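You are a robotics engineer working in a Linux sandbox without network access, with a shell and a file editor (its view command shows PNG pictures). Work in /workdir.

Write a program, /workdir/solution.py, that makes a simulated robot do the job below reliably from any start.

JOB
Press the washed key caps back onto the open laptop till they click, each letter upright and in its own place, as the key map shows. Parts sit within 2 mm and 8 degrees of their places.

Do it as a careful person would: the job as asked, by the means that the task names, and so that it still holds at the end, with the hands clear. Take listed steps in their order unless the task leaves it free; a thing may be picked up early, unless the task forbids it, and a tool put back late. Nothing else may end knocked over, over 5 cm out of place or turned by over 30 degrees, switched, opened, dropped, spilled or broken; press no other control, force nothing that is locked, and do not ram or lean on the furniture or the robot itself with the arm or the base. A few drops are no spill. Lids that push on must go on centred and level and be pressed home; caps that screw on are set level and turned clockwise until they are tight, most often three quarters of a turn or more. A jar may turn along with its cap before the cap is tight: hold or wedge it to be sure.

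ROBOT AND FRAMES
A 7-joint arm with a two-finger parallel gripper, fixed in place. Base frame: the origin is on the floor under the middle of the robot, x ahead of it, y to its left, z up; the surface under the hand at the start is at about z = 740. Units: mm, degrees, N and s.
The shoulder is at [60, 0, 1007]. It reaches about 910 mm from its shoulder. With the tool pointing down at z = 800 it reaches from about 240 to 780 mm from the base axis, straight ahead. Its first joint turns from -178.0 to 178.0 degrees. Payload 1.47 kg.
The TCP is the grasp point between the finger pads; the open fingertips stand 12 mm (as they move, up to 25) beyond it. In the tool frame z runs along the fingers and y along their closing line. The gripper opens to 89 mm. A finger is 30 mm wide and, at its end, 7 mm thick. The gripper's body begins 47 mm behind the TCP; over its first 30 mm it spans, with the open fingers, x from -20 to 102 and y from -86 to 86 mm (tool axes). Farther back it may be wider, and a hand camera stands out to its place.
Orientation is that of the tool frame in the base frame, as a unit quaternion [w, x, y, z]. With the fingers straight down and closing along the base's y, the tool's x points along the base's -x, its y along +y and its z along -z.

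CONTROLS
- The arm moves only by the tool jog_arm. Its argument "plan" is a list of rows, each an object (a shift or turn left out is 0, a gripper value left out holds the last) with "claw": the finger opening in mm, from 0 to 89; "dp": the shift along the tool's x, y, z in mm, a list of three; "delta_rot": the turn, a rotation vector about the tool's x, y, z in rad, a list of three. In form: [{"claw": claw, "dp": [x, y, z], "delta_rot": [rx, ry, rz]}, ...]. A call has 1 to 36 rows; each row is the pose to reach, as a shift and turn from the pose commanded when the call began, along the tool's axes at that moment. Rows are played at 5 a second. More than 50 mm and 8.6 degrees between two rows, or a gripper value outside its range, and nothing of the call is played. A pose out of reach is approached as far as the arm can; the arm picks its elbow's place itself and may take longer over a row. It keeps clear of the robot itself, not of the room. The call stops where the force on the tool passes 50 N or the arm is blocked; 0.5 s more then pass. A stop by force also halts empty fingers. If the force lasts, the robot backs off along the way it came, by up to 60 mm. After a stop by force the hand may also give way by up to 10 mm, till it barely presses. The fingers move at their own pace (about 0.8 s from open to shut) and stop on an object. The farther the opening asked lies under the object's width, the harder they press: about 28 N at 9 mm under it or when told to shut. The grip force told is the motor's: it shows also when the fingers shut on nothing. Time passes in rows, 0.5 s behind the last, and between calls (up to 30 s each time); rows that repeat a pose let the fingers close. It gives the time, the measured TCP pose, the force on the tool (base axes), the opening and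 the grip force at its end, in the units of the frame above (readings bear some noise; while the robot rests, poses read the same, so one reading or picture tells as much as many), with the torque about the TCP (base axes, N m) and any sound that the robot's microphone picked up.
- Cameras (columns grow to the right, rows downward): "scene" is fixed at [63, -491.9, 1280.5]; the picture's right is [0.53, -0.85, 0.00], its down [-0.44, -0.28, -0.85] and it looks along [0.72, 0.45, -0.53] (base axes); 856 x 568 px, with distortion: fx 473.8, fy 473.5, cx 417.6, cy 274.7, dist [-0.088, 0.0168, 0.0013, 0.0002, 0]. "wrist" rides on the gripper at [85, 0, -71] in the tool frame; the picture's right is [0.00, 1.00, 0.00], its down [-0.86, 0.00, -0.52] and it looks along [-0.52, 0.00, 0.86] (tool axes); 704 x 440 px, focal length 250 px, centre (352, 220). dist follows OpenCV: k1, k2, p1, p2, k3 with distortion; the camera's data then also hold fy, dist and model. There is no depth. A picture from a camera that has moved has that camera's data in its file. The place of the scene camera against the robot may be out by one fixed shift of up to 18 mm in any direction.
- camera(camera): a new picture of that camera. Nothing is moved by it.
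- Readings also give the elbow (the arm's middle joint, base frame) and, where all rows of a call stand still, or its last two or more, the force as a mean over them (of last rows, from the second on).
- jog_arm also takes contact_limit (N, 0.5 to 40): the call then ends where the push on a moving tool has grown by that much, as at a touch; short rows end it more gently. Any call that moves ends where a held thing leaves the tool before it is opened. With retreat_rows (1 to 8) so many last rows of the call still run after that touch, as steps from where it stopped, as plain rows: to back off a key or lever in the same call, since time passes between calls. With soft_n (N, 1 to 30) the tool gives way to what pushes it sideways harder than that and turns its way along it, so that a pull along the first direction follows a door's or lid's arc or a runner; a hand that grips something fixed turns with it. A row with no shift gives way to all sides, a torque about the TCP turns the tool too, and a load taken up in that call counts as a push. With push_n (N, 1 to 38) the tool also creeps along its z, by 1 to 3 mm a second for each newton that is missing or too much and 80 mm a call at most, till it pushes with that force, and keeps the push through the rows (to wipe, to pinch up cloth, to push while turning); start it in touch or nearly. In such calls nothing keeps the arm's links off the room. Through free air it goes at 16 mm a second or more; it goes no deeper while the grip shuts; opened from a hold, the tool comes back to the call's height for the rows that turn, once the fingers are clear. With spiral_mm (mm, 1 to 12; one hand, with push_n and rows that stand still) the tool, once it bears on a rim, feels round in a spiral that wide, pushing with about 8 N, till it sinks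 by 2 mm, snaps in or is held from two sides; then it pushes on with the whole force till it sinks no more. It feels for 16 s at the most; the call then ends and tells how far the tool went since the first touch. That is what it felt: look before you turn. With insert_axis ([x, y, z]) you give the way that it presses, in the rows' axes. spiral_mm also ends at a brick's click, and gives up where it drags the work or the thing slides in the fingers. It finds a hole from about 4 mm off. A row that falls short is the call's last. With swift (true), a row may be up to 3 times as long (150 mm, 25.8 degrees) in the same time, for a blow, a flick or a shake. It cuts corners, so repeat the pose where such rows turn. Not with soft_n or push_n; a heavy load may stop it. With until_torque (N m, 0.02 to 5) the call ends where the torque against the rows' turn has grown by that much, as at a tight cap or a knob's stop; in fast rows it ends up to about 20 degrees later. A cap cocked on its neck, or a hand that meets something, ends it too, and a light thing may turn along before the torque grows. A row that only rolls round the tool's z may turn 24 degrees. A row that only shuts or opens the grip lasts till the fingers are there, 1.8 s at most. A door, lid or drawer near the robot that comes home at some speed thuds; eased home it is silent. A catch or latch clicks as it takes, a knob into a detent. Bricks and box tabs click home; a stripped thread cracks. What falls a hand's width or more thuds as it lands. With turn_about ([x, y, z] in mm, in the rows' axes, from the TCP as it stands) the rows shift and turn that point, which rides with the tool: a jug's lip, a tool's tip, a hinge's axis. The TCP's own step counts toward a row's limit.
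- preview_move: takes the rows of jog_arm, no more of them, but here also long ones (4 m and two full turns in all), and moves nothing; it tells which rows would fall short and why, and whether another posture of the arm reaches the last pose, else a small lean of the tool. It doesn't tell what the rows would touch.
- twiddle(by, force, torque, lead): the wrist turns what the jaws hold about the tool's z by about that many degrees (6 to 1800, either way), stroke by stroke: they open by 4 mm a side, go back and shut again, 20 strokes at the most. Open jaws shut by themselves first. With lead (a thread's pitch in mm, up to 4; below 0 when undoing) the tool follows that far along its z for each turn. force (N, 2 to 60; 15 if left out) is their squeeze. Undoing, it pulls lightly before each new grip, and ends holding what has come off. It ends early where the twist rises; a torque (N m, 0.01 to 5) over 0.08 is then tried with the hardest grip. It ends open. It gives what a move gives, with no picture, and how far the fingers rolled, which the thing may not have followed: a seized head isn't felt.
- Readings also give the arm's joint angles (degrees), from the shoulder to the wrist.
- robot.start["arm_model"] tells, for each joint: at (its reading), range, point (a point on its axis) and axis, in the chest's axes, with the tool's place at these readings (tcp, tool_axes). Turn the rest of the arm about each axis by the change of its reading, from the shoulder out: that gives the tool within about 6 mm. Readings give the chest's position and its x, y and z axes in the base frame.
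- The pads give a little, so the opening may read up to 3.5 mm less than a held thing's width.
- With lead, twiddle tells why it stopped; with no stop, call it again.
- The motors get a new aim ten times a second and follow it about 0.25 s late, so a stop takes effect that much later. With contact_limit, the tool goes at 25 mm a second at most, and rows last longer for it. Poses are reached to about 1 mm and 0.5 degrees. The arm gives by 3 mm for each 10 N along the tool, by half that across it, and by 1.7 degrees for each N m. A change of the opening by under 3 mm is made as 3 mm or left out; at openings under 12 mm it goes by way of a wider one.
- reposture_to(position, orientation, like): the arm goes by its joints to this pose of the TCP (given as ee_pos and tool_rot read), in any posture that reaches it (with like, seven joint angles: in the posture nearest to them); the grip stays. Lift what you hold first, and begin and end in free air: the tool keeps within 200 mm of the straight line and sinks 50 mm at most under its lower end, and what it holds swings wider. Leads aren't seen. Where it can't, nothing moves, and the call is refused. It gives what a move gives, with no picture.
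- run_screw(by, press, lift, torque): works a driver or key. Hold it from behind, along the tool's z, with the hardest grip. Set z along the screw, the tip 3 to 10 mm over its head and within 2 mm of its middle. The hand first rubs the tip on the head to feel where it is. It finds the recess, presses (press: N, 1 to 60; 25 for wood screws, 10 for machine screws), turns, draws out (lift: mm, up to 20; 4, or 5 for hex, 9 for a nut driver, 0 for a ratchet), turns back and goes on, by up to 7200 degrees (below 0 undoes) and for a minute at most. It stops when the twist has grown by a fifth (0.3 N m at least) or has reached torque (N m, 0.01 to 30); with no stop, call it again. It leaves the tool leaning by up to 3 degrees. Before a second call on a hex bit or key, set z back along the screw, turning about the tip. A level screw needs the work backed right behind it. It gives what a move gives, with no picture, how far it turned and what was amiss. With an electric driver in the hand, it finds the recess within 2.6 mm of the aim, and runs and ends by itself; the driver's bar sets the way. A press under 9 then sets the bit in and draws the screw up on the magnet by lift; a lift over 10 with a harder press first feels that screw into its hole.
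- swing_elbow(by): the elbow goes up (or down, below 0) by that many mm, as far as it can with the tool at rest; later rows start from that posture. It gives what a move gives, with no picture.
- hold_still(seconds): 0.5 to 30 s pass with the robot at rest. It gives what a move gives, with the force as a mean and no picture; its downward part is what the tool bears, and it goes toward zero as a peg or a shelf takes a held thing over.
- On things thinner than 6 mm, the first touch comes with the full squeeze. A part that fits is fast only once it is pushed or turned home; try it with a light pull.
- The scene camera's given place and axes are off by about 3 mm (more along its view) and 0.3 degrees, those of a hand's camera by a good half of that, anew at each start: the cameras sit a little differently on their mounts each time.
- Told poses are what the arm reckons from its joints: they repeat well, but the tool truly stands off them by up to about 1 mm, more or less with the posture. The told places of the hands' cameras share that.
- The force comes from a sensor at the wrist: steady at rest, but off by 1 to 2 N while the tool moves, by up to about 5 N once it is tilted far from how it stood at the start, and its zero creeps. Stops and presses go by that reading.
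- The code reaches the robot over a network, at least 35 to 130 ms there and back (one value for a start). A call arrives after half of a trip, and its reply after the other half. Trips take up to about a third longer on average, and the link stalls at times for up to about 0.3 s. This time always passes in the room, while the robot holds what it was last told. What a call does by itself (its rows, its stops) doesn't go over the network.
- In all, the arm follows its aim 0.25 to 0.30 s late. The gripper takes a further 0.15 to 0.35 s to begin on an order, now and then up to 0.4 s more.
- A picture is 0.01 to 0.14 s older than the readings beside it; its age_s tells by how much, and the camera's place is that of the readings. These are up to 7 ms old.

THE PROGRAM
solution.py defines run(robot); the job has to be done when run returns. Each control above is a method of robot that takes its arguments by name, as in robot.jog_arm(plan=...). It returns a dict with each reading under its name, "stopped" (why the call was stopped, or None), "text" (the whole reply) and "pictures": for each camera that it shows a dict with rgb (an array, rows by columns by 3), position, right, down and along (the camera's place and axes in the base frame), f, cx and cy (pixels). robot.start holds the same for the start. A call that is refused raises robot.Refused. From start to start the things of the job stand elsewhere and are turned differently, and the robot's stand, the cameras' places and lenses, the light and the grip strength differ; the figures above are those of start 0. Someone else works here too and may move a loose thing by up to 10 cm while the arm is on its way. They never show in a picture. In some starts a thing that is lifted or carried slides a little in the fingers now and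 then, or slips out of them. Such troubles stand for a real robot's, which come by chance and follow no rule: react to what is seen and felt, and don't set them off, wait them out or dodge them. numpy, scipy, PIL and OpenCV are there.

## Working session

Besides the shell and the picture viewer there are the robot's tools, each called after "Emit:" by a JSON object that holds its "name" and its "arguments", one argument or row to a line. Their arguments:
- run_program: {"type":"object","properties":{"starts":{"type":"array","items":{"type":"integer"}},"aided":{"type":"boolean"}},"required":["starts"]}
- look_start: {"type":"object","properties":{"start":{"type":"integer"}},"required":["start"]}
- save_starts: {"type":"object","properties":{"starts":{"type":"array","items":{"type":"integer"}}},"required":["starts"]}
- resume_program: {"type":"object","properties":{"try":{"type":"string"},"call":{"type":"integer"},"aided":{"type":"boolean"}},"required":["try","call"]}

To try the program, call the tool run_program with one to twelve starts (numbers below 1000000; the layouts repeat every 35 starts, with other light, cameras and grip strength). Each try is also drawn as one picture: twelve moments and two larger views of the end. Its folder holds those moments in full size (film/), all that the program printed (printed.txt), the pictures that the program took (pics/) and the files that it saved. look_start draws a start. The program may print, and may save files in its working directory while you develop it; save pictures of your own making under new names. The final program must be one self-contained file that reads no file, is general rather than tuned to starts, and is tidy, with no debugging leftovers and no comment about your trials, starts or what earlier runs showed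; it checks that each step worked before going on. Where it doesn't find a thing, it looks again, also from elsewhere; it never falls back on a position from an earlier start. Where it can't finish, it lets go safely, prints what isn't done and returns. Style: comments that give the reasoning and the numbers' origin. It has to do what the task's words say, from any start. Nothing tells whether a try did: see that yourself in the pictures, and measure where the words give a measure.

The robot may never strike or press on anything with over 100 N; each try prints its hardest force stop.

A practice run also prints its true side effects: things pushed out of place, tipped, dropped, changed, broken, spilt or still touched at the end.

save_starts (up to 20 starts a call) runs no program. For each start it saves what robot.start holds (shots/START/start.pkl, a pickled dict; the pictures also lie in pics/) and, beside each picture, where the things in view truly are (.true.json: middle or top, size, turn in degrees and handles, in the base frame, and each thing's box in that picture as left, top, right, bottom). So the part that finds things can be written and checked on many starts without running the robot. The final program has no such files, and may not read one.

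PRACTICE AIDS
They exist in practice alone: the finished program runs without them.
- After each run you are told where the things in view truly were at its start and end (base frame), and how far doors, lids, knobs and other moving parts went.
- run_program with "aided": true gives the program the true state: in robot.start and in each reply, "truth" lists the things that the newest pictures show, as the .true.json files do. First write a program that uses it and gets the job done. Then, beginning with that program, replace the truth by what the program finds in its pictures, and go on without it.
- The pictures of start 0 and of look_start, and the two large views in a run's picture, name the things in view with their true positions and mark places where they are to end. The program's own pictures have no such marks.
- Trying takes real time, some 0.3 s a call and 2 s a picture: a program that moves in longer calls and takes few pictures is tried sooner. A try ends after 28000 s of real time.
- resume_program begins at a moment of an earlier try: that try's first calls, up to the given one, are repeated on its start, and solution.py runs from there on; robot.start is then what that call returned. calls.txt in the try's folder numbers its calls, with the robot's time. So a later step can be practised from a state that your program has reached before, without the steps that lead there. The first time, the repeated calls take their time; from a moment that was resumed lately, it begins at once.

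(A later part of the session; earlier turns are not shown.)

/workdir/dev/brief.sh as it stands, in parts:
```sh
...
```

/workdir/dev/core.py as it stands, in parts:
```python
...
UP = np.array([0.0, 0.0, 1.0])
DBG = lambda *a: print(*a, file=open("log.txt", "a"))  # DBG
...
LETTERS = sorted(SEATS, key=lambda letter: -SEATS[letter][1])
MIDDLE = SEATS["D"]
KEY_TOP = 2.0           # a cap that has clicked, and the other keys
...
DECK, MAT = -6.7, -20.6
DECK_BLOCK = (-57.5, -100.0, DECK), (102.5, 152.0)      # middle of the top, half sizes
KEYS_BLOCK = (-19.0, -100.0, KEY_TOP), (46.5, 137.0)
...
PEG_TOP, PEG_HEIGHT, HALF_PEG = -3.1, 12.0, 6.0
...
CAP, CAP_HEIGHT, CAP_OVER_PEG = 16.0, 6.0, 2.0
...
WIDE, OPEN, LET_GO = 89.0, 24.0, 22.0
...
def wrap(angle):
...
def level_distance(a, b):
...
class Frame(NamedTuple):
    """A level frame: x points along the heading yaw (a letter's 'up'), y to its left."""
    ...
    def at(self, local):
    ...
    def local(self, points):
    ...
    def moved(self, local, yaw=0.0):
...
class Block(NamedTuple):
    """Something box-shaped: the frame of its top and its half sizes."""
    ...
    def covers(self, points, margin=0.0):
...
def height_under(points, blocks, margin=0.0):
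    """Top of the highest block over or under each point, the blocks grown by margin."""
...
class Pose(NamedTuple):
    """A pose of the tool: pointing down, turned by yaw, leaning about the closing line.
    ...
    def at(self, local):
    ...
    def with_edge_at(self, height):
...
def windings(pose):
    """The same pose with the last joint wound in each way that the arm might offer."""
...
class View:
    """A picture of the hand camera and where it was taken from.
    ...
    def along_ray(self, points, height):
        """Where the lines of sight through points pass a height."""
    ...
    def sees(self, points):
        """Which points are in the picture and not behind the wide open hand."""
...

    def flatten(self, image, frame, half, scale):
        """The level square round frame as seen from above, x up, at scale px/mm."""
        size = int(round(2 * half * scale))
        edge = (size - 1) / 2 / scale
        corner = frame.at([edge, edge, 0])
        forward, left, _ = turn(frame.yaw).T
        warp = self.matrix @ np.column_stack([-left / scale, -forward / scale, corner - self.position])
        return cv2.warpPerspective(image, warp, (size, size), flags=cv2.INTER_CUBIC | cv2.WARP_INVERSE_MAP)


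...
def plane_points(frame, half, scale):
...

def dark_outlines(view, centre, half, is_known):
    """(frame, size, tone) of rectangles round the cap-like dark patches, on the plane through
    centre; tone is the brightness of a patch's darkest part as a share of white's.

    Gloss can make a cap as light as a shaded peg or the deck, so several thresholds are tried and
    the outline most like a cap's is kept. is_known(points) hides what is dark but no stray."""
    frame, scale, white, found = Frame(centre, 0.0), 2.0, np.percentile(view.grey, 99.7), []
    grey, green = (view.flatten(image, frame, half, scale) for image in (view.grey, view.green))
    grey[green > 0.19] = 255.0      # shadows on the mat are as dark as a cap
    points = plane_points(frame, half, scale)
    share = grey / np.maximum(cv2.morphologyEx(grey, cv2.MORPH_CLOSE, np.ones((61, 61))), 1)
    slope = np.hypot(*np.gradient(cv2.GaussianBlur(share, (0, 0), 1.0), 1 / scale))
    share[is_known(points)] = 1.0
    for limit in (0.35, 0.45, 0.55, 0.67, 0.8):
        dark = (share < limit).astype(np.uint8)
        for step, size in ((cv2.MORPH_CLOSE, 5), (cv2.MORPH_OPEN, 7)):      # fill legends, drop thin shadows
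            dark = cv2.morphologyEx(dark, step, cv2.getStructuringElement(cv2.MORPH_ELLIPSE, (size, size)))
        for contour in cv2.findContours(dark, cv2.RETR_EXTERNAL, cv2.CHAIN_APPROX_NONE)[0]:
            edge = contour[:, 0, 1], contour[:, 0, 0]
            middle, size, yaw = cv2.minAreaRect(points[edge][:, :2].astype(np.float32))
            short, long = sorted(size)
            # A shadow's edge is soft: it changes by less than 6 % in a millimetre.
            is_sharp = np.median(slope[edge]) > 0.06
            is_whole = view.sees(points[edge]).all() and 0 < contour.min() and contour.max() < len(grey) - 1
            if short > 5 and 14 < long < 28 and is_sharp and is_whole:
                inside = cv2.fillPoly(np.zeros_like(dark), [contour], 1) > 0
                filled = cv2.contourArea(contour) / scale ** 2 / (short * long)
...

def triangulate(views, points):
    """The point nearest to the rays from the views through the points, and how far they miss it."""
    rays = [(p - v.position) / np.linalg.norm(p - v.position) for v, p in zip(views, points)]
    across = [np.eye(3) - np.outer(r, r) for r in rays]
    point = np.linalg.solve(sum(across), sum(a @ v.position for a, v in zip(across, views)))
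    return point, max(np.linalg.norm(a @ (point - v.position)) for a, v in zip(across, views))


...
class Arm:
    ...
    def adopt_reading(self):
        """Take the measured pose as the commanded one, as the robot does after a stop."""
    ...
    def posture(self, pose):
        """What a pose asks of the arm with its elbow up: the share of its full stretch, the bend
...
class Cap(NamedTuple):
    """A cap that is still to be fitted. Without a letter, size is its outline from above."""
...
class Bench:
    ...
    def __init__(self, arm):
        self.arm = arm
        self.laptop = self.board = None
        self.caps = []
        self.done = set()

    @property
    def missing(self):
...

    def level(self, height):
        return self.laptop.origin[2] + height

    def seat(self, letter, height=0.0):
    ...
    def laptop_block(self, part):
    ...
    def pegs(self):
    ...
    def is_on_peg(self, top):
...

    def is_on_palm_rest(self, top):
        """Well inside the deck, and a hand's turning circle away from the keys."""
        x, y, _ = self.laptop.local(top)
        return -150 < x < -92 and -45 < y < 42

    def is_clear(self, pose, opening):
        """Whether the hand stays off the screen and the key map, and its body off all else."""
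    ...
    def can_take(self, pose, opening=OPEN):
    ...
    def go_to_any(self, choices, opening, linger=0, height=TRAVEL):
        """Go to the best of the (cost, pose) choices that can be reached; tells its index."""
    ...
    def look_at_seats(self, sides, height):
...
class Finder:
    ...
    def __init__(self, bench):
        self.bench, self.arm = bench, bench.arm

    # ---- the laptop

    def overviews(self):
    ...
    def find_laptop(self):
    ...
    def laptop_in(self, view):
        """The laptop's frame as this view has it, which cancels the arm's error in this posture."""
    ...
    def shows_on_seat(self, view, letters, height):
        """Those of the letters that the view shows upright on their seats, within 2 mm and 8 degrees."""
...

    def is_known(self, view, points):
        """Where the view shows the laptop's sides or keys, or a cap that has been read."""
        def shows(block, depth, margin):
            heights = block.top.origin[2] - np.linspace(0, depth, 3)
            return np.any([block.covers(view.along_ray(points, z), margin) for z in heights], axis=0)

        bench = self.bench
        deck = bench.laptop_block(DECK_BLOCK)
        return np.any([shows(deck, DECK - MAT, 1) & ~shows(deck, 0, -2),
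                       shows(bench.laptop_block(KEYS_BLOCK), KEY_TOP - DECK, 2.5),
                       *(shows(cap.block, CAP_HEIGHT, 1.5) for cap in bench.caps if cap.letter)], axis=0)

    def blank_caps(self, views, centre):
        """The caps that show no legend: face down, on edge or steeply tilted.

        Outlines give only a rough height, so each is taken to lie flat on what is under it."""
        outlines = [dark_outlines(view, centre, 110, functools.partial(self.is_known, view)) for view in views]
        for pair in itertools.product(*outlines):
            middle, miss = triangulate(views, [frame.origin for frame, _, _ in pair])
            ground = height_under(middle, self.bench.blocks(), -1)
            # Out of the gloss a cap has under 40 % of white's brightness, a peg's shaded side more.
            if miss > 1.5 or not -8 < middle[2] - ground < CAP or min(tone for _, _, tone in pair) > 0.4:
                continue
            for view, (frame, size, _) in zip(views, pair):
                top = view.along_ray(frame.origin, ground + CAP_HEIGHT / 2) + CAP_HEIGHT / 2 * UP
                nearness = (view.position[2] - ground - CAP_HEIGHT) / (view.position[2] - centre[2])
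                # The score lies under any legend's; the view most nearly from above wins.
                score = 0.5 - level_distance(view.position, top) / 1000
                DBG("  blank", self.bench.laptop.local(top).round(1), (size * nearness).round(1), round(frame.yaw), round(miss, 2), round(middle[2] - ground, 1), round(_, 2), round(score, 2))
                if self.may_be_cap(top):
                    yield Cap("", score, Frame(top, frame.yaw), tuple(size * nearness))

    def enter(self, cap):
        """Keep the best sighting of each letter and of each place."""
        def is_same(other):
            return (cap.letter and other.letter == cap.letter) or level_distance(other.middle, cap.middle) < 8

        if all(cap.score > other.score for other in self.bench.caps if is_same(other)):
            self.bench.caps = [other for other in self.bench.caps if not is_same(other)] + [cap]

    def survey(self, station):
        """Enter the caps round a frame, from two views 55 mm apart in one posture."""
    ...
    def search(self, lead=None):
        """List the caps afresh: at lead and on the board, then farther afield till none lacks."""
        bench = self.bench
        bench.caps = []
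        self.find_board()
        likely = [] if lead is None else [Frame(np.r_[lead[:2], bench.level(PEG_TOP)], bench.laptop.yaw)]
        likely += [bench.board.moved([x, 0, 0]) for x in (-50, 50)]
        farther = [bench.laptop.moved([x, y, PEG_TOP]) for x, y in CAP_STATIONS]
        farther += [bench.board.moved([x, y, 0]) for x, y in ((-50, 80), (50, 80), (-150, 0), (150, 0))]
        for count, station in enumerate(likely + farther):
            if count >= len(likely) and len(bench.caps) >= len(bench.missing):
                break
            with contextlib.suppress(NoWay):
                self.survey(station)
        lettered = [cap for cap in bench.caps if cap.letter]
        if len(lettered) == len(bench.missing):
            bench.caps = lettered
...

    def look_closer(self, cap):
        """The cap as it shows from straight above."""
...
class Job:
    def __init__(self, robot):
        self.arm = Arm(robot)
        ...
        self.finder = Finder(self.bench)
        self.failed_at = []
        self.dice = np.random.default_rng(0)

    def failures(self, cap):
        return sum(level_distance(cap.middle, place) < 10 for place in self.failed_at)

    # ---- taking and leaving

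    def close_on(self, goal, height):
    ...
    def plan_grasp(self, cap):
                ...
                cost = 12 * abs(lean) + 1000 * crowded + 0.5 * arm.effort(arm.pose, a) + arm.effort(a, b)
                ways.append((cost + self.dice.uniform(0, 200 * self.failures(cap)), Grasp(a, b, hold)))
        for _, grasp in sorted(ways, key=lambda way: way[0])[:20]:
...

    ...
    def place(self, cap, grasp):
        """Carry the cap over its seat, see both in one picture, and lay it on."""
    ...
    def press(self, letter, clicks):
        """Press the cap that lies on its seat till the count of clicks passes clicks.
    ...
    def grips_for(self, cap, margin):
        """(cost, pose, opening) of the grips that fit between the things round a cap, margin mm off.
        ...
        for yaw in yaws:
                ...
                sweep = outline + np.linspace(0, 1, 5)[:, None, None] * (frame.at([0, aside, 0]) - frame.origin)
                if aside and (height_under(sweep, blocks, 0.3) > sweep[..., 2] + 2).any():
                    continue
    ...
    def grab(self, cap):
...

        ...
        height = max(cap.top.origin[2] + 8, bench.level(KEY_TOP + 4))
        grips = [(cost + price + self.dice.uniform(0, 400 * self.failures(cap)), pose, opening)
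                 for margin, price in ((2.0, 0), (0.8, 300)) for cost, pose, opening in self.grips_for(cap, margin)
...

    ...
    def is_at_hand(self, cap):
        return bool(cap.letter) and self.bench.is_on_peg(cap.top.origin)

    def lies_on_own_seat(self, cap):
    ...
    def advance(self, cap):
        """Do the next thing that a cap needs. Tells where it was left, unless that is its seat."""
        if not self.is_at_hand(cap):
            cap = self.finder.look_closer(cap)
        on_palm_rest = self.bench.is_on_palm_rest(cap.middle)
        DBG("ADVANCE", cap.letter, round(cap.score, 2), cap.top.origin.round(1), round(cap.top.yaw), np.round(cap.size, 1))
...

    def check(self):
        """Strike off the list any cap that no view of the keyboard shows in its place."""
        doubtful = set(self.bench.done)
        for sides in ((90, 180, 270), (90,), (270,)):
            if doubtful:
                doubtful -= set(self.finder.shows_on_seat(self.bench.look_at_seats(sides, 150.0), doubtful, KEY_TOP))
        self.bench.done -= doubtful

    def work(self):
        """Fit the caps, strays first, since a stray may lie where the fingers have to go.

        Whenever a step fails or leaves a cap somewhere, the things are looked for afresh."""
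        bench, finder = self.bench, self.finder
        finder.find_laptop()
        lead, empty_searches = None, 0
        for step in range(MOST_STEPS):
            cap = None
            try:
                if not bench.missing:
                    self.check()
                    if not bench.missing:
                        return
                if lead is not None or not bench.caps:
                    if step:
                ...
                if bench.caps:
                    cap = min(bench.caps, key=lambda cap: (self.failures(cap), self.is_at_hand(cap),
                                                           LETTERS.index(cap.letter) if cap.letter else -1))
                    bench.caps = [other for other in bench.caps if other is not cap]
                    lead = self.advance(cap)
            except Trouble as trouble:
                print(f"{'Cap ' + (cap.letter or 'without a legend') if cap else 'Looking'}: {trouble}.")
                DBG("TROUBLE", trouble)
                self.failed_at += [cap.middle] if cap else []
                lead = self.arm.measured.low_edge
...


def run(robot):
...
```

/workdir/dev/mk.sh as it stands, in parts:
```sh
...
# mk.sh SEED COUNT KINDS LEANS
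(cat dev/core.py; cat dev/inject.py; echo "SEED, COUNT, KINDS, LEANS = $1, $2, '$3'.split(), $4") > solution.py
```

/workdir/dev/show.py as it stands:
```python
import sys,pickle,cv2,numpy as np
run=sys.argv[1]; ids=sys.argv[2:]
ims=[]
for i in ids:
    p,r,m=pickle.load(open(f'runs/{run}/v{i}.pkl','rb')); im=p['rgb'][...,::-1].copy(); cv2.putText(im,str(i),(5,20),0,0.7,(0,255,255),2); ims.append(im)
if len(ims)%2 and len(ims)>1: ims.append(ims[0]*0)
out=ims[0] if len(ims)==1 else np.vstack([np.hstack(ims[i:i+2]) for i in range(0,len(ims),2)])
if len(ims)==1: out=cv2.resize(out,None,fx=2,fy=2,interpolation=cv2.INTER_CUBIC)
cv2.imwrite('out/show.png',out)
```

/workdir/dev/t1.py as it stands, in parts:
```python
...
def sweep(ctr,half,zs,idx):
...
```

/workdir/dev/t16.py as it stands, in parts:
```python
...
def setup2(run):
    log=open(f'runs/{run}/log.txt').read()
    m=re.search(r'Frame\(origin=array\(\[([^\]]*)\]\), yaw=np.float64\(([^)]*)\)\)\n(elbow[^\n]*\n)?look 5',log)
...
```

```bash
cd /workdir && python3 dev/show.py 020_start34 50 52 53 206 208 209 && cp out/show.png out/a.png; python3 dev/show.py 020_start33 204 213 259 267; grep -n "look 20[0-4] " -A8 runs/020_start33/log.txt | cut -c1-200 | tail -40; tail -30 runs/020_start33/log.txt | cut -c1-200
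```

```text
1355:look 200 1385
1356-  read S 0.983 0.985 0.17 [-109.9    9.9   -0.5] True
1357-  read S 0.983 0.983 0.1 [-110.2   10.1   -0.3] True
1358-ADVANCE S 0.98 [ 521.7 -115.7  760.9] -5 [16. 16.]
1359-grasp S -95 -90 0.0
1360:look 201 1392
1361-hover 0.937 rival 0.894 [ 0.07 -0.15  0.  ] 1.1 [-28.1, 17.5, 13.9, 126.9, -6.8, 36.3, -94.1]
1362-grip 16.5 16.9 [-0.  -0.2 -0.1] [0.5, -0.6, -1.0]
1363:look 202 1401
1364-held 0.959 [-0.66 -0.01  0.  ] 3.1 16.5 [-26.9, 32.3, 13.3, 102.9, -9.6, 45.8, -98.9]
1365-shift 6 [0.35 0.54 0.  ]
1366-set False [ 0.13 -0.36  0.3 ] [0.6, -0.3, -0.8]
1367:look 203 1408
1368-shift 6 [0.33 0.52 0.  ]
1369-seated S 0.955 [ 0.01 -0.16  0.  ] -0.2
1370-press 9.0 1 [ 0.68 -0.2   0.95] [0.8, -0.9, 0.6] snap
1371-ADVANCE E 0.98 [537.8  54.6 760.5] 344 [16. 16.]
1372-grasp E -196 -180 0.0
1373:look 204 1419
1374-hover 0.431 rival 0.426 [1.83 0.34 0.  ] 8.0 [5.9, 17.8, 0.7, 125.8, -0.6, 36.4, 22.3]
1375-TROUBLE the cap is not where it was
1376-look 205 1424
1377-marks 0
1378-marks 4
1379-marks 1
1380-marks 3
1381-marks 4
ADVANCE E 0.98 [537.9  54.1 760.5] 345 [16. 16.]
grasp E -15 -360 -15.0
look 267 1659
hover 0.922 rival 0.835 [0.49 0.27 0.  ] 0.4 [-9.6, 26.4, 15.5, 111.1, -2.1, 57.6, -158.8]
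grip 16.5 16.7 [-0.6  0.3  0.8] [1.1, -0.1, -0.2]
look 268 1679
held 0.862 [1.19 0.32 0.32] 0.1 16.5 [13.7, 56.2, -45.2, 73.6, 31.6, 78.7, 148.0]
shift 12 [0.04 0.11 0.  ]
set False [-0.21 -0.16 -0.05] [-0.6, -0.3, 0.9]
look 269 1685
shift 12 [0.49 0.01 0.  ]
seated E 0.975 [-0.22  0.61  0.  ] -2.4
press 9.0 1 [ 0.23 -0.88  0.95] [0.3, -0.2, -0.6] snap
look 270 1698
shift 15 [0.23 0.28 0.  ]
seated D 0.967 [0.   0.21 0.  ] -0.6
seated W 0.965 [-0.    0.38  0.  ] 0.8
seated R 0.961 [0.1  0.03 0.  ] 2.1
seated S 0.968 [0.   0.08 0.  ] -2.6
seated A 0.964 [-0.   -0.14  0.  ] -0.9
seated G 0.963 [-0.02  0.12  0.  ] 1.5
seated T 0.954 [-0.26 -0.05  0.  ] -2.5
seated E 0.966 [0.01 0.29 0.  ] -2.7
seated X 0.963 [ 0.06 -0.19  0.  ] 0.5
seated Z 0.965 [-0.26  0.4   0.  ] 0.6
seated Q 0.976 [0.09 0.34 0.  ] -2.9
seated C 0.968 [ 0.36 -0.    0.  ] -0.2
seated F 0.96 [ 0.24 -0.03  0.  ] -0.5
seated B 0.955 [-0.37 -0.01  0.  ] 0.6
seated V 0.942 [-0.22 -0.17  0.  ] 1.9
```

View /workdir/out/a.png

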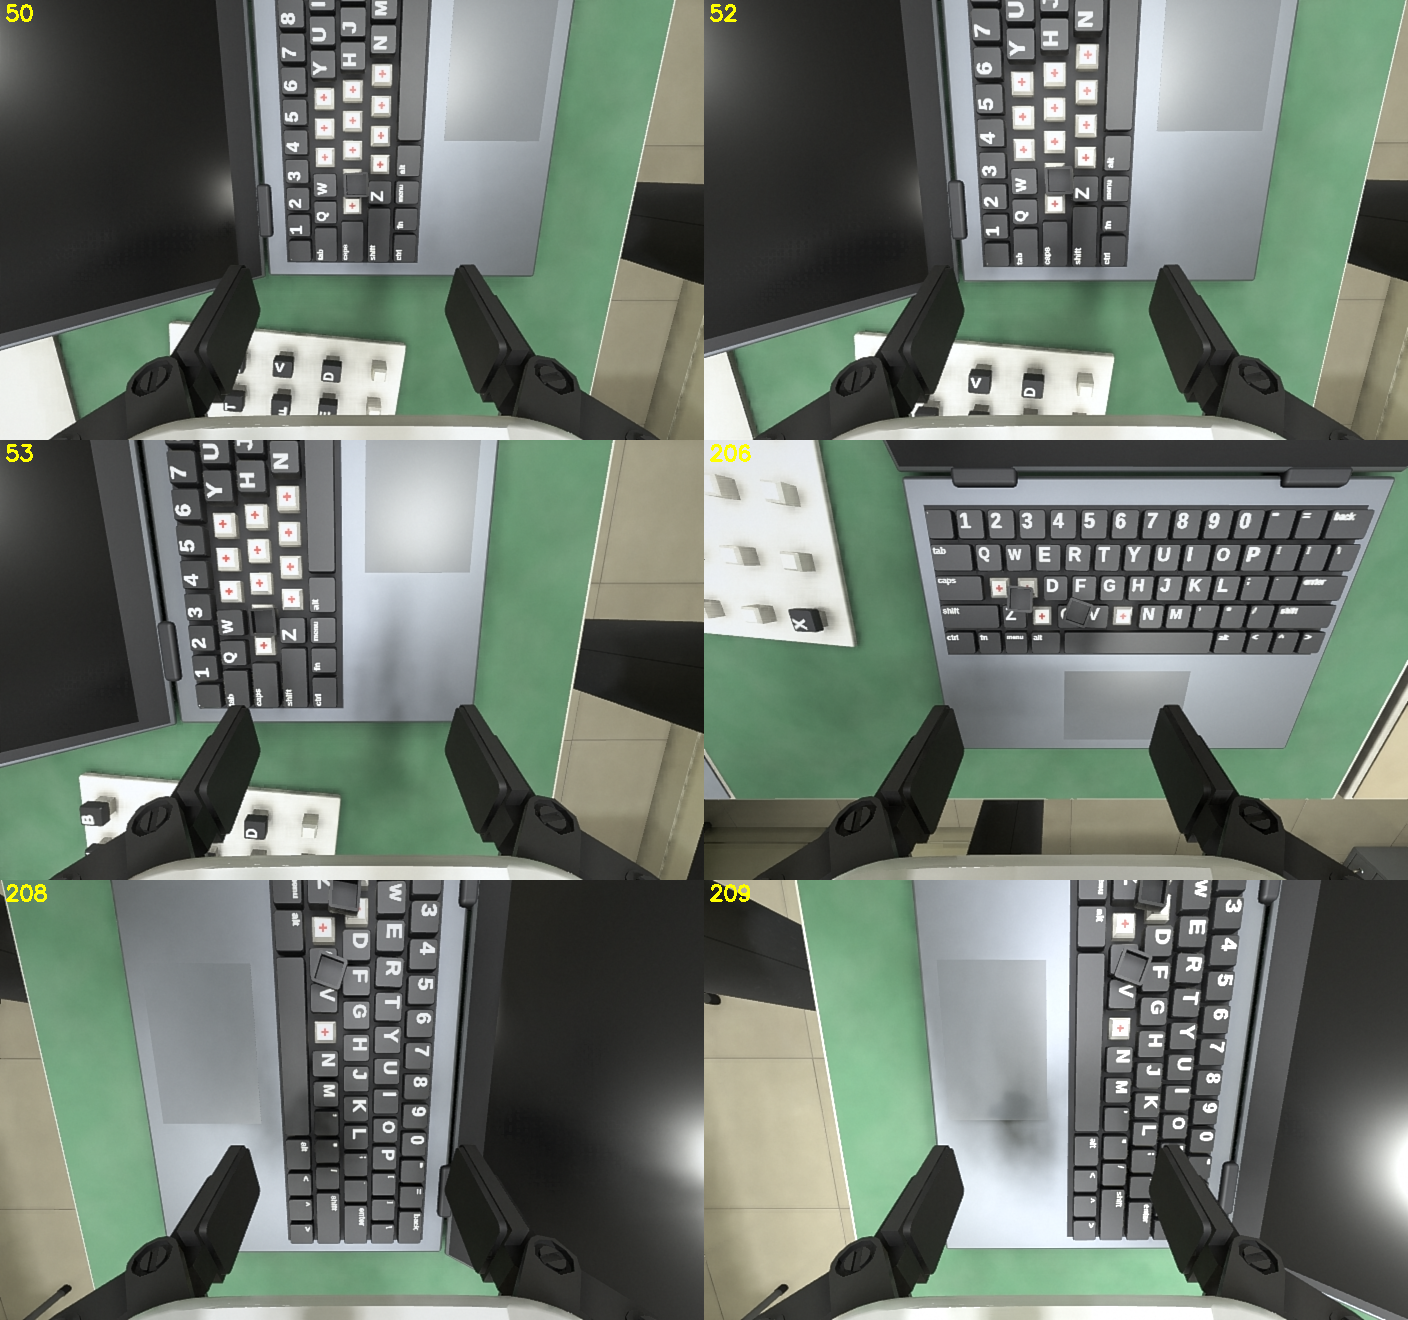

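View /workdir/out/show.png

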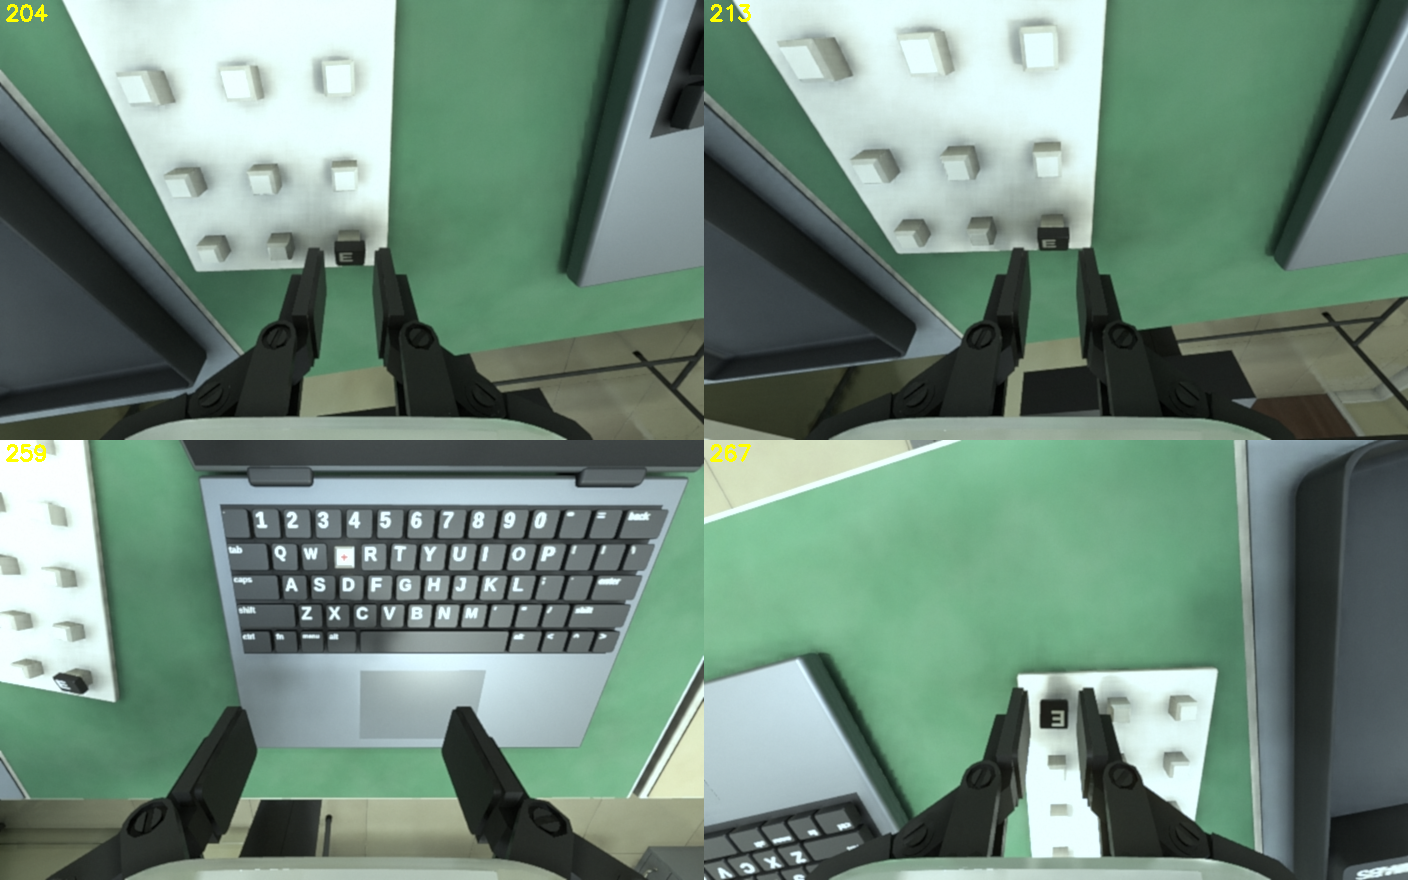

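```bash
cd /workdir && cat dev/t12.py; grep -n "look 17[5-7] " -A10 runs/020_start7/log.txt | cut -c1-220 | head -50; grep -n "^Frame\|^board" runs/020_start7/log.txt | sed -n '1p;$p'; cat dev/stats.py
```

```text
import sys; sys.path.insert(0,'dev')
import pickle,numpy as np,cv2,re,time,types
import core
from core import *
core.DBG=lambda *a: None
def load(run,i):
    p,r,m=pickle.load(open(f'runs/{run}/v{i}.pkl','rb')); v=View(p,r,m); v.rgb=p['rgb']; return v,r,m
def setup(run,i):
    n=int(run.split('start')[1])
    start=pickle.load(open(f'shots/{n%35}/start.pkl','rb'))
    job=Job(types.SimpleNamespace(start=start))
    lap,mount=pickle.load(open(f'runs/{run}/state.pkl','rb'))
    job.arm.mount=mount; job.bench.laptop=Frame(*lap)
    v,r,m=load(run,i)
    b=[t for t in r['truth'] if 'board' in t['name']][0]
    job.bench.board=Frame(np.r_[b['centre'][:2],job.bench.level(PEG_TOP)],b['yaw']+90)
    return job,r['truth']
ST=[(-60, 140), (-60, 220), (110, 220), (110, 140), (-170, 180), (-60, 40), (-30, -50)]
FIRST={19:25,11:26,13:30,9:28}
if __name__=='__main__':
  for n in map(int,sys.argv[1:]):
    run=f'014_start{n}'; i0=FIRST[n]
    job,truth=setup(run,i0); bench=job.bench
    alltruth={}
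    t0=time.time()
    for k,st in enumerate(ST):
        one,r,_=load(run,i0+2*k); two,r2,_=load(run,i0+2*k+1)
        for t in r['truth']+r2['truth']:
            if 'cap' in t['name']: alltruth[tuple(t['centre'])]=t
        job.finder.take_in(one,two,bench.laptop.at([*st,PEG_TOP]))
    print('==',n,time.time()-t0, 'board',bench.board)
    used=set()
    for t in alltruth.values():
        c=np.array(t['centre']); 
        near=[(np.linalg.norm(cap.middle-c-[0,0,1]),j) for j,cap in enumerate(bench.caps)]
        d,j=min(near)
        s=f"true {bench.laptop.local(c).round()} tilt {t['tilt']:3} yaw {t['yaw']:6}"
        if d<8:
            used.add(j); cap=bench.caps[j]
            s+=f"  -> '{cap.letter}' {cap.score:.2f} err {(cap.middle-c).round(1)} yaw {wrap(cap.top.yaw):.0f} size {np.round(cap.size,1)}"
        print(s)
    for j,cap in enumerate(bench.caps):
        if j not in used: print('FALSE',cap.letter,round(cap.score,2),bench.laptop.local(cap.top.origin).round(1),np.round(cap.size,1))
1040:look 175 1240
1041-shift 14 [-0.16 -0.13  0.  ]
1042-seated Q 0.976 [0.39 0.62 0.  ] -3.0
1043-press 9.0 1 [ 0.42 -0.22  0.86] [-1.4, 0.5, -0.1] snap
1044:look 176 1251
1045:look 177 1254
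1046-  blank [ 31.1 207.3  -9.1] [16.1 18.2] 90 0.01 6.7 0.3 0.48
1047-  blank [ 32.3 207.3  -9.1] [15.  19.7] 90 0.01 6.7 0.23 0.44
1048-ADVANCE  0.48 [663.6  31.9 752.6] 90 [16.1 18.2]
1049-TROUBLE no posture reaches the place
1050-look 178 1262
1051-marks 1
1052-marks 1
1053-marks 3
1054-marks 2
1055-marks 2
13:Frame(origin=array([ 632.0689334 , -175.3282058 ,  761.69695326]), yaw=np.float64(-0.10644322106903825))
1165:board 0.99 [717.2  -4.5 758.6] -2.2 [ True  True  True  True]
import sys,re,glob,numpy as np
rows={k:[] for k in ('hover','rival','held','heldoff','seated','seatoff','press','board','marks')}
for f in sorted(sum((glob.glob(f'runs/{p}_start*/log.txt') for p in sys.argv[1:]),[])):
    for l in open(f):
        v=[float(x) for x in re.findall(r'-?\d+\.?\d*(?:e[-+]\d+)?',l)]
        if l.startswith('hover'): rows['hover'].append(v[0]); rows['rival'].append(v[0]-v[1])
        if l.startswith('held'): rows['held'].append(v[0]); rows['heldoff'].append(np.hypot(v[1],v[2]))
        if l.startswith('seated'): rows['seated'].append(v[0]); rows['seatoff'].append(np.hypot(v[1],v[2]))
        if l.startswith('press') and v[1]>0: rows['press'].append(v[4])
        if l.startswith('board'): rows['board'].append(v[0])
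        if l.startswith('shift'): rows['marks'].append(v[0])
for k,v in rows.items(): v=np.sort(v); print(k,len(v),v[:5].round(2),np.median(v).round(2),v[-5:].round(2))
```

```bash
cd /workdir && cat > dev/off.py <<'E'
"""offline job for a moment of a logged run"""
import sys; sys.path.insert(0,'dev')
import pickle,numpy as np,cv2,re,time,types
import core
from core import *
core.DBG=lambda *a: None
def load(run,i):
    p,r,m=pickle.load(open(f'runs/{run}/v{i}.pkl','rb')); v=View(p,r,m); v.rgb=p['rgb']; return v,r,m
def nums(l): return [float(x) for x in re.findall(r'-?\d+\.?\d*(?:e[-+]\d+)?',l.replace('float64',''))]
def setup(run,i):
    n=int(run.split('start')[1])
    start=pickle.load(open(f'shots/{n%35}/start.pkl','rb'))
    class Refused(Exception): pass
    job=Job(types.SimpleNamespace(start=start,Refused=Refused))
    for l in open(f'runs/{run}/log.txt'):
        if l.startswith('Frame'): v=nums(l); job.bench.laptop=Frame(np.array(v[:3]),v[3])
        if l.startswith('board 0.9'): v=nums(l); job.bench.board=Frame(np.array(v[1:4]),v[4])
        if l.startswith('seated'): last=l.split()[1]
        if l.startswith('press') and nums(l)[1]>0: job.bench.done.add(last)
        if l.startswith(f'look {i} '): break
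    v,r,m=load(run,i); job.arm.mount=m; job.arm.reading=r; job.arm.adopt_reading()
    return job,r.get('truth')
E
cat > dev/t21.py <<'E'
from off import *
job,truth=setup('020_start7',177); bench=job.bench; arm=job.arm
print(bench.laptop,bench.board,bench.done,arm.pose)
cap=Cap('',0.48,Frame(np.array([663.6,31.9,752.6]),90.),(16.1,18.2))
height = max(cap.top.origin[2] + 8, bench.level(KEY_TOP + 4))
allg=[(cost+price,pose,opening) for margin, price in ((2.0, 0), (0.8, 300)) for cost, pose, opening in job.grips_for(cap, margin)]
print(len(allg))
for c,pose,o in sorted(allg,key=lambda g:g[0])[:25]:
    print(round(c),round(wrap(pose.yaw)),pose.lean,round(o),[ (np.round(arm.posture(p),2).tolist(),bench.is_clear(p,o)) for p in windings(pose) if abs(arm.posture(p)[2])<195], [bench.can_take(p.with_edge_at(height),o) for p in windings(pose)])
E
python3 dev/t21.py
```

```text
Frame(origin=array([ 632.0689334 , -175.3282058 ,  761.69695326]), yaw=-0.10644322106903825) Frame(origin=array([717.4,  -4.5, 758.6]), yaw=-2.2) {'D', 'R', 'G', 'X', 'W', 'F', 'S', 'A', 'T', 'B', 'Q', 'E', 'Z', 'V'} Pose(tcp=array([608.3, 101.1, 821.3]), yaw=-269.92022548203056, lean=-20.03002732746865)
75
-256 178 -45.0 29 [([0.72, 8.69, 167.32], True), ([0.72, 8.69, -192.68], True)] [False, False, False, False]
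-256 -2 -45.0 29 [([1.12, 121.91, 184.45], True), ([1.12, 121.91, -175.55], True)] [np.False_, np.False_, np.False_, np.False_]
-180 0 -30.0 28 [([1.02, 109.14, 182.56], True), ([1.02, 109.14, -177.44], True)] [np.False_, np.False_, np.False_, np.False_]
-178 0 -30.0 28 [([1.02, 109.14, 182.65], True), ([1.02, 109.14, -177.35], True)] [np.False_, np.False_, np.False_, np.False_]
-150 -180 -45.0 28 [([0.73, 7.51, 172.64], True), ([0.73, 7.51, -187.36], True)] [False, False, False, False]
-150 0 -45.0 28 [([1.12, 121.99, 182.57], True), ([1.12, 121.99, -177.43], True)] [np.False_, np.False_, np.False_, np.False_]
-148 0 -45.0 28 [([1.12, 121.98, 182.66], True), ([1.12, 121.98, -177.34], True)] [np.False_, np.False_, np.False_, np.False_]
-148 180 -45.0 28 [([0.73, 7.54, 172.39], True), ([0.73, 7.54, -187.61], True)] [False, False, False, False]
-136 -2 -30.0 29 [([1.02, 109.08, 184.43], True), ([1.02, 109.08, -175.57], True)] [np.False_, np.False_, np.False_, np.False_]
-106 178 -45.0 29 [([0.73, 8.42, 167.39], True), ([0.73, 8.42, -192.61], True)] [False, False, False, False]
-106 -2 -45.0 29 [([1.12, 121.91, 184.44], True), ([1.12, 121.91, -175.56], True)] [np.False_, np.False_, np.False_, np.False_]
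-96 178 -45.0 21 [([0.72, 8.69, 167.32], True), ([0.72, 8.69, -192.68], True)] [False, False, False, False]
-96 -2 -45.0 21 [([1.12, 121.91, 184.45], True), ([1.12, 121.91, -175.55], True)] [np.False_, np.False_, np.False_, np.False_]
-70 0 -30.0 28 [([1.02, 109.17, 182.55], True), ([1.02, 109.17, -177.45], True)] [np.False_, np.False_, np.False_, np.False_]
-68 0 -30.0 28 [([1.02, 109.16, 182.64], True), ([1.02, 109.16, -177.36], True)] [np.False_, np.False_, np.False_, np.False_]
-40 -15 -30.0 32 [([1.01, 108.03, -164.76], True)] [np.False_, np.False_, np.False_, np.False_]
-26 -2 -30.0 29 [([1.02, 109.11, 184.41], True), ([1.02, 109.11, -175.59], True)] [np.False_, np.False_, np.False_, np.False_]
-20 0 -30.0 20 [([1.02, 109.14, 182.56], True), ([1.02, 109.14, -177.44], True)] [np.False_, np.False_, np.False_, np.False_]
-18 0 -30.0 20 [([1.02, 109.14, 182.65], True), ([1.02, 109.14, -177.35], True)] [np.False_, np.False_, np.False_, np.False_]
0 -180 -45.0 28 [([0.72, 7.81, 172.56], True), ([0.72, 7.81, -187.44], True)] [False, False, False, False]
0 0 -45.0 28 [([1.12, 121.99, 182.58], True), ([1.12, 121.99, -177.42], True)] [np.False_, np.False_, np.False_, np.False_]
2 0 -45.0 28 [([1.12, 121.98, 182.67], True), ([1.12, 121.98, -177.33], True)] [np.False_, np.False_, np.False_, np.False_]
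2 180 -45.0 28 [([0.72, 7.85, 172.3], True), ([0.72, 7.85, -187.7], True)] [False, False, False, False]
10 -180 -45.0 20 [([0.73, 7.51, 172.64], True), ([0.73, 7.51, -187.36], True)] [False, False, False, False]
10 0 -45.0 20 [([1.12, 121.99, 182.57], True), ([1.12, 121.99, -177.43], True)] [np.False_, np.False_, np.False_, np.False_]
```

```bash
cd /workdir && cp dev/core.py dev/core_v3.py && python3 - <<'E'
s=open('dev/core.py').read()
def rep(a,b,n=1):
    global s
    assert s.count(a)==n,(s.count(a),a)
    s=s.replace(a,b)

# --- touching caps
rep('''def dark_outlines(view, centre, half, is_known):''','''def contours(mask, longest):
    """Outlines of the patches in a mask; one that is too long for a cap may be two, and is halved."""
    for contour in cv2.findContours(mask, cv2.RETR_EXTERNAL, cv2.CHAIN_APPROX_NONE)[0]:
        middle, (a, b), angle = cv2.minAreaRect(contour)
        if longest < max(a, b) < 1.6 * longest:
            cut = cv2.boxPoints((middle, (1, b + 4) if a > b else (a + 4, 1), angle))
            cv2.fillConvexPoly(mask, cut.round().astype(np.int32), 0, cv2.LINE_4)
    return cv2.findContours(mask, cv2.RETR_EXTERNAL, cv2.CHAIN_APPROX_NONE)[0]


def dark_outlines(view, centre, half, is_known):''')
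rep('''        for contour in cv2.findContours(dark, cv2.RETR_EXTERNAL, cv2.CHAIN_APPROX_NONE)[0]:
            edge =''','''        for contour in contours(dark, 28 * scale):
            edge =''')
rep("dark_outlines(view, centre, 110, functools","dark_outlines(view, centre, 135, functools")

# --- bench
rep('''        self.caps = []
        self.done = set()
''','''        self.caps = []
        self.done = set()
        self.failed_at = []
''')
rep('''    def level(self, height):
''','''    def failures(self, cap):
        return sum(level_distance(cap.middle, place) < 10 for place in self.failed_at)

    def level(self, height):
''')
rep('''        self.failed_at = []
        self.dice = np.random.default_rng(0)

    def failures(self, cap):
        return sum(level_distance(cap.middle, place) < 10 for place in self.failed_at)
''','''        self.dice = np.random.default_rng(0)
''')
rep("200 * self.failures(cap)","200 * bench.failures(cap)")
rep("400 * self.failures(cap)","400 * bench.failures(cap)")
rep('''    def is_on_palm_rest(self, top):''','''    def is_on_keys(self, top):
        return bool(self.laptop_block(KEYS_BLOCK).covers(top, CAP / 2))

    def is_on_palm_rest(self, top):''')

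# --- finder
rep('''        self.bench, self.arm = bench, bench.arm

    # ---- the laptop''','''        self.bench, self.arm = bench, bench.arm
        self.keys_before = None

    # ---- the laptop''')
rep('''    def is_known(self, view, points):
        """Where the view shows the laptop's sides or keys, or a cap that has been read."""
        def shows(block, depth, margin):
            heights = block.top.origin[2] - np.linspace(0, depth, 3)
            return np.any([block.covers(view.along_ray(points, z), margin) for z in heights], axis=0)

        bench = self.bench
        deck = bench.laptop_block(DECK_BLOCK)
        return np.any([shows(deck, DECK - MAT, 1) & ~shows(deck, 0, -2),
                       shows(bench.laptop_block(KEYS_BLOCK), KEY_TOP - DECK, 2.5),
                       *(shows(cap.block, CAP_HEIGHT, 1.5) for cap in bench.caps if cap.letter)], axis=0)
''','''    def is_known(self, view, points):
        """Where the view shows the laptop's sides or keys, or a cap that has been read and the
        shaded peg under it."""
        bench = self.bench
        deck, read = bench.laptop_block(DECK_BLOCK), [cap for cap in bench.caps if cap.letter]
        return np.any([view.shows(deck, DECK - MAT, 1, points) & ~view.shows(deck, 0, -2, points),
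                       view.shows(bench.laptop_block(KEYS_BLOCK), KEY_TOP - DECK, 2.5, points),
                       *(view.shows(cap.block, CAP_HEIGHT, 1.5, points) for cap in read),
                       *(view.shows(peg, PEG_HEIGHT, 0.5, points) for peg in bench.pegs()
                         if any(peg.covers(cap.middle) for cap in read))], axis=0)
''')
rep('''    def flatten(self, image, frame, half, scale):''','''    def shows(self, block, depth, margin, points):
        """Which lines of sight through points meet the top depth mm of a block grown by margin."""
        heights = block.top.origin[2] - np.linspace(0, depth, 3)
        return np.any([block.covers(self.along_ray(points, z), margin) for z in heights], axis=0)

    def flatten(self, image, frame, half, scale):''')
rep('''    def enter(self, cap):''','''    def keys_picture(self, view):
        """The log of the brightness round the seats, in which a change of exposure is an offset."""
        frame = self.laptop_in(view).moved(MIDDLE + KEY_TOP * UP)
        return np.log(np.maximum(view.flatten(view.grey, frame, 90, 2.0), 0) + 20)

    def remember_keys(self, view):
        """Keep the view that has just been taken, unless it has a stray on the keys."""
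        bench, pose = self.bench, self.arm.pose
        if not any(bench.is_on_keys(cap.middle) for cap in bench.caps):
            pose = Pose(bench.laptop.local(pose.tcp), pose.yaw - bench.laptop.yaw, pose.lean)
            self.keys_before = pose, set(bench.done), self.keys_picture(view)
            DBG("remember", self.arm.n)

    def survey_keys(self):
        """A cap without a legend is dark on the dark keys. It shows as a change against the
        picture that was taken from the same place after the last press."""
        bench, laptop = self.bench, self.bench.laptop
        pose, done, before = self.keys_before
        bench.go_to_any([(0, Pose(laptop.at(pose.tcp), laptop.yaw + pose.yaw, pose.lean))], WIDE)
        view = self.arm.look()
        points = plane_points(laptop.moved(MIDDLE + KEY_TOP * UP), 90, 2.0)
        known = [cap.block for cap in bench.caps if cap.letter]
        known += [Block(bench.seat(letter, KEY_TOP), (CAP / 2, CAP / 2)) for letter in bench.done - done]
        changed = changes(before, self.keys_picture(view)) & view.sees(points)
        changed &= bench.laptop_block(KEYS_BLOCK).covers(points, CAP / 2)
        for block in known:
            changed &= ~view.shows(block, CAP_HEIGHT, 4, points)
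        area = cv2.boxFilter(changed.astype(np.float32), -1, (41, 41), normalize=False) / 4      # mm2
        peak = points[np.unravel_index(area.argmax(), area.shape)]
        DBG("KEYS", round(float(area.max())), laptop.local(peak).round())
        if area.max() > 25:
            patch = points[changed & (np.linalg.norm(points - peak, axis=-1) < 17)]
            middle, size, yaw = cv2.minAreaRect(patch[:, :2].astype(np.float32))
            top = view.along_ray(np.r_[middle, peak[2]], peak[2] + CAP_HEIGHT / 2) + CAP_HEIGHT / 2 * UP
            DBG("  on keys", laptop.local(top).round(1), np.round(size, 1), round(yaw))
            self.enter(Cap("", 0.3, Frame(top, yaw), tuple(np.maximum(size, CAP + 4))))

    def enter(self, cap):''')
rep('''def triangulate(views, points):''','''def changes(before, now):
    """Where two pictures of log brightness differ by a tenth, apart from slow changes of the
    light and from a shift of a pixel."""
    now = now - cv2.GaussianBlur(np.clip(now - before, *np.percentile(now - before, (10, 90))), (0, 0), 20)
    before, now = (cv2.GaussianBlur(picture, (0, 0), 0.8) for picture in (before, now))
    near = np.ones((3, 3))
    return (now > cv2.dilate(before, near) + 0.1) | (now < cv2.erode(before, near) - 0.1)


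def triangulate(views, points):''')
rep('''        for count, station in enumerate(likely + farther):
            if count >= len(likely) and len(bench.caps) >= len(bench.missing):
                break
            with contextlib.suppress(NoWay):
                self.survey(station)
''','''        looks = [functools.partial(self.survey, station) for station in likely + farther]
        looks.insert(len(likely), self.survey_keys)
        for count, look in enumerate(looks):
            # A dark patch at which the hand has failed before may be no cap at all.
            found = sum(bool(cap.letter) or not bench.failures(cap) for cap in bench.caps)
            if count >= len(likely) and found >= len(bench.missing):
                break
            with contextlib.suppress(NoWay):
                look()
''')
rep('''        """List the caps afresh: at lead and on the board, then farther afield till none lacks."""''',
    '''        """List the caps afresh: at lead and on the board, then on the keys and farther afield
        till none lacks."""''')

# --- job
rep('''if aside and (height_under(sweep, blocks, 0.3) > sweep[..., 2] + 2).any():''','''if aside and (height_under(sweep, blocks, -1.5) > sweep[..., 2] + 2).any():''')
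rep('''        return bool(cap.letter) and self.bench.is_on_peg(cap.top.origin)
''','''        """On its peg, and not yet found wanting: a cap can also hang askew there."""
        return bool(cap.letter) and self.bench.is_on_peg(cap.top.origin) and not self.bench.failures(cap)
''')
rep('''        if not self.is_at_hand(cap):
            cap = self.finder.look_closer(cap)
''','''        if not self.is_at_hand(cap) and (cap.letter or not self.bench.is_on_keys(cap.middle)):
            cap = self.finder.look_closer(cap)
''')
rep('''        """Strike off the list any cap that no view of the keyboard shows in its place."""
        doubtful = set(self.bench.done)
        for sides in ((90, 180, 270), (90,), (270,)):
            if doubtful:
                doubtful -= set(self.finder.shows_on_seat(self.bench.look_at_seats(sides, 150.0), doubtful, KEY_TOP))
        self.bench.done -= doubtful
''','''        """Strike off the list any cap that no view of the keyboard shows in its place."""
        doubtful = set(self.bench.done)
        for sides in ((90, 180, 270), (90,), (270,)):
            view = self.bench.look_at_seats(sides, 165.0)
            doubtful -= set(self.finder.shows_on_seat(view, doubtful, KEY_TOP))
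            if not doubtful:
                break
        self.bench.done -= doubtful
        self.finder.remember_keys(view)

    def urgency(self, cap):
        """Strays come first: one on the keys lies where the fingers have to go, one on the palm
        rest where the next is to be put. A cap that has failed waits, as its neighbours' going
        makes room."""
        bench = self.bench
        return (-bench.failures(cap), bench.is_on_keys(cap.middle), bench.is_on_palm_rest(cap.middle),
                not self.is_at_hand(cap), -LETTERS.index(cap.letter) if cap.letter else 0)
''')
rep('''        """Fit the caps, strays first, since a stray may lie where the fingers have to go.

        Whenever a step fails or leaves a cap somewhere, the things are looked for afresh."""
        bench, finder = self.bench, self.finder
        finder.find_laptop()
''','''        """Whenever a step fails or leaves a cap somewhere, the things are looked for afresh."""
        bench, finder = self.bench, self.finder
        finder.find_laptop()
        self.check()
''')
rep('''                if not bench.missing:
                    self.check()
                    if not bench.missing:
                        return
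                if lead''','''                if not bench.missing:
                    return
                if lead''')
rep('''                    cap = min(bench.caps, key=lambda cap: (self.failures(cap), self.is_at_hand(cap),
                                                           LETTERS.index(cap.letter) if cap.letter else -1))
''','''                    cap = max(bench.caps, key=self.urgency)
''')
rep('''                    lead = self.advance(cap)
''','''                    lead = self.advance(cap)
                    if lead is None:
                        self.check()
''')
rep("self.failed_at += [cap.middle] if cap else []","bench.failed_at += [cap.middle] if cap else []")
open('dev/core.py','w').write(s)
E
python3 dev/t12.py 19 11 13 9 | grep -v "> '[A-Z]' 0.9"; dev/brief.sh 020_start0 | grep -n "LANDED\|CAPS" | tail -22
```

```text
== 19 35.27662014961243 board Frame(origin=array([657.        ,  69.        , 758.30347723]), yaw=4.0)
true [ 24.  78. -14.] tilt  27 yaw  -81.0  -> '' 0.40 err [ 1.9  0.2 -3.2] yaw 11 size [20.7 15.8]
true [-18.  63. -10.] tilt  58 yaw  -76.0
true [  6.  68. -12.] tilt 112 yaw  -66.0  -> '' 0.37 err [ 0.3 -1.6 -5.2] yaw 4 size [14.2 22.1]
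true [-37.  64. -18.] tilt 180 yaw  138.0
true [-17.  77.  -8.] tilt 110 yaw -155.0
true [-52.  63. -12.] tilt  59 yaw  -33.0  -> '' 0.46 err [ 0.8  2.9 -5.2] yaw 69 size [20.3 17.7]
== 11 30.92352843284607 board Frame(origin=array([675.        ,  49.        , 758.49318989]), yaw=-20.0)
true [  9. 111. -19.] tilt   0 yaw -103.0  -> '' 0.42 err [ 4.7 -0.7  1. ] yaw 68 size [19.3  6.8]
true [-27. 144. -13.] tilt 180 yaw  158.0  -> '' 0.46 err [0.2 0.1 0.5] yaw 68 size [17.4 16.7]
true [-38.  98. -19.] tilt 180 yaw  156.0  -> '' 0.46 err [ 0.3 -0.4  1. ] yaw 66 size [17.4 17.2]
true [-39. 120. -14.] tilt  90 yaw  120.0  -> '' 0.48 err [ 1.5 -0.7 -4. ] yaw 27 size [ 7.7 17.2]
true [ 96. 169.  -8.] tilt  90 yaw  161.0  -> '' 0.48 err [-1.2 -0.3 -4.5] yaw 72 size [ 7.8 16.9]
true [ 15.  70. -19.] tilt   0 yaw  -48.0
true [ 33.  79. -19.] tilt 180 yaw  132.0  -> '' 0.39 err [1.9 1.  1. ] yaw 41 size [16.9 16.8]
true [ 95. 138. -13.] tilt 180 yaw  -65.0  -> '' 0.45 err [-0.4 -0.1  0.5] yaw 27 size [16.9 17.2]
true [ -2. 223. -13.] tilt 180 yaw  -43.0  -> '' 0.44 err [-0.6  0.2  0.5] yaw 45 size [16.5 17.6]
true [  6.  78. -15.] tilt 152 yaw  151.0
true [-12.  99. -15.] tilt 158 yaw   51.0  -> '' 0.44 err [ 2.7  0.8 -3. ] yaw 58 size [15.8 17.8]
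== 13 31.300134420394897 board Frame(origin=array([506.        , -63.        , 758.29424362]), yaw=9.0)
true [-92. 115. -12.] tilt 180 yaw  -89.0  -> '' 0.44 err [-0.3 -5.8  0.3] yaw 11 size [17.6  6.9]
true [-131.  110.  -12.] tilt 180 yaw -100.0  -> '' 0.45 err [ 0.2 -0.2  0.3] yaw 79 size [16.5 15.2]
true [  3. 190. -12.] tilt 180 yaw  101.0  -> '' 0.44 err [-0.4 -0.6  0.3] yaw 10 size [16.5 17.5]
true [-69.  90. -15.] tilt 154 yaw   67.0  -> '' 0.46 err [-2.2  2.7 -2.2] yaw 67 size [20.7 14.6]
FALSE  0.42 [ -0.4 178.7   2.9] [16.9 18.9]
== 9 26.735512256622314 board Frame(origin=array([615.        , 107.        , 758.29109336]), yaw=-6.0)
true [ -1. 170.  -8.] tilt 149 yaw   84.0  -> '' 0.44 err [-2.2  0.6 -3.7] yaw 90 size [16.6 17.1]
true [-44.  77. -18.] tilt 180 yaw -170.0  -> '' 0.47 err [0.3 0.6 0.8] yaw 8 size [17.6 17.6]
true [ 91. 169. -12.] tilt 180 yaw   19.0  -> '' 0.48 err [-0.4  0.   0.3] yaw 18 size [16.4 16.2]
true [ 52. 141. -12.] tilt 180 yaw   -7.0  -> '' 0.49 err [0.5 0.5 0.3] yaw 83 size [17.  17.1]
76:468 CAPS [('W', 0.97, [561.0, -114.0, 748.0]), ('Q', 0.98, [523.0, -167.0, 761.0])] 2 4
81:507 CAPS [('W', 0.97, [561.0, -113.0, 747.0])] 1 3
86:541 CAPS [('W', 0.97, [561.0, -113.0, 747.0])] 1 3
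91:575 CAPS [('W', 0.97, [561.0, -113.0, 747.0])] 1 3
96:609 CAPS [('W', 0.97, [561.0, -113.0, 747.0])] 1 3
101:643 CAPS [('W', 0.97, [561.0, -113.0, 748.0])] 1 3
106:677 CAPS [('', 0.41, [633.0, -131.0, 761.0]), ('W', 0.97, [561.0, -113.0, 747.0])] 2 3
108:711 CAPS [('W', 0.97, [561.0, -113.0, 747.0])] 1 3
113:745 CAPS [('W', 0.97, [560.0, -113.0, 747.0])] 1 3
118:779 CAPS [('W', 0.96, [561.0, -114.0, 747.0])] 1 3
123:813 CAPS [('W', 0.96, [561.0, -113.0, 747.0])] 1 3
128:847 CAPS [('W', 0.97, [561.0, -114.0, 748.0]), ('', 0.39, [683.0, 167.0, 747.0])] 2 3
130:881 CAPS [('W', 0.97, [561.0, -113.0, 748.0])] 1 3
135:915 CAPS [('', 0.42, [632.0, -130.0, 761.0]), ('W', 0.97, [561.0, -114.0, 749.0])] 2 3
137:949 CAPS [('W', 0.97, [561.0, -113.0, 747.0])] 1 3
142:983 CAPS [('', 0.47, [535.0, -79.0, 747.0]), ('W', 0.97, [561.0, -113.0, 748.0])] 2 3
144:1017 CAPS [('W', 0.97, [561.0, -113.0, 747.0])] 1 3
149:1051 CAPS [('W', 0.97, [560.0, -113.0, 748.0])] 1 3
154:1085 CAPS [('', 0.47, [537.0, -80.0, 747.0]), ('W', 0.97, [560.0, -113.0, 746.0])] 2 3
156:1119 CAPS [('W', 0.97, [561.0, -113.0, 747.0])] 1 3
161:1153 CAPS [('W', 0.97, [560.0, -113.0, 748.0])] 1 3
166:1187 CAPS [('W', 0.98, [524.0, -162.0, 761.0])] 1 3
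```

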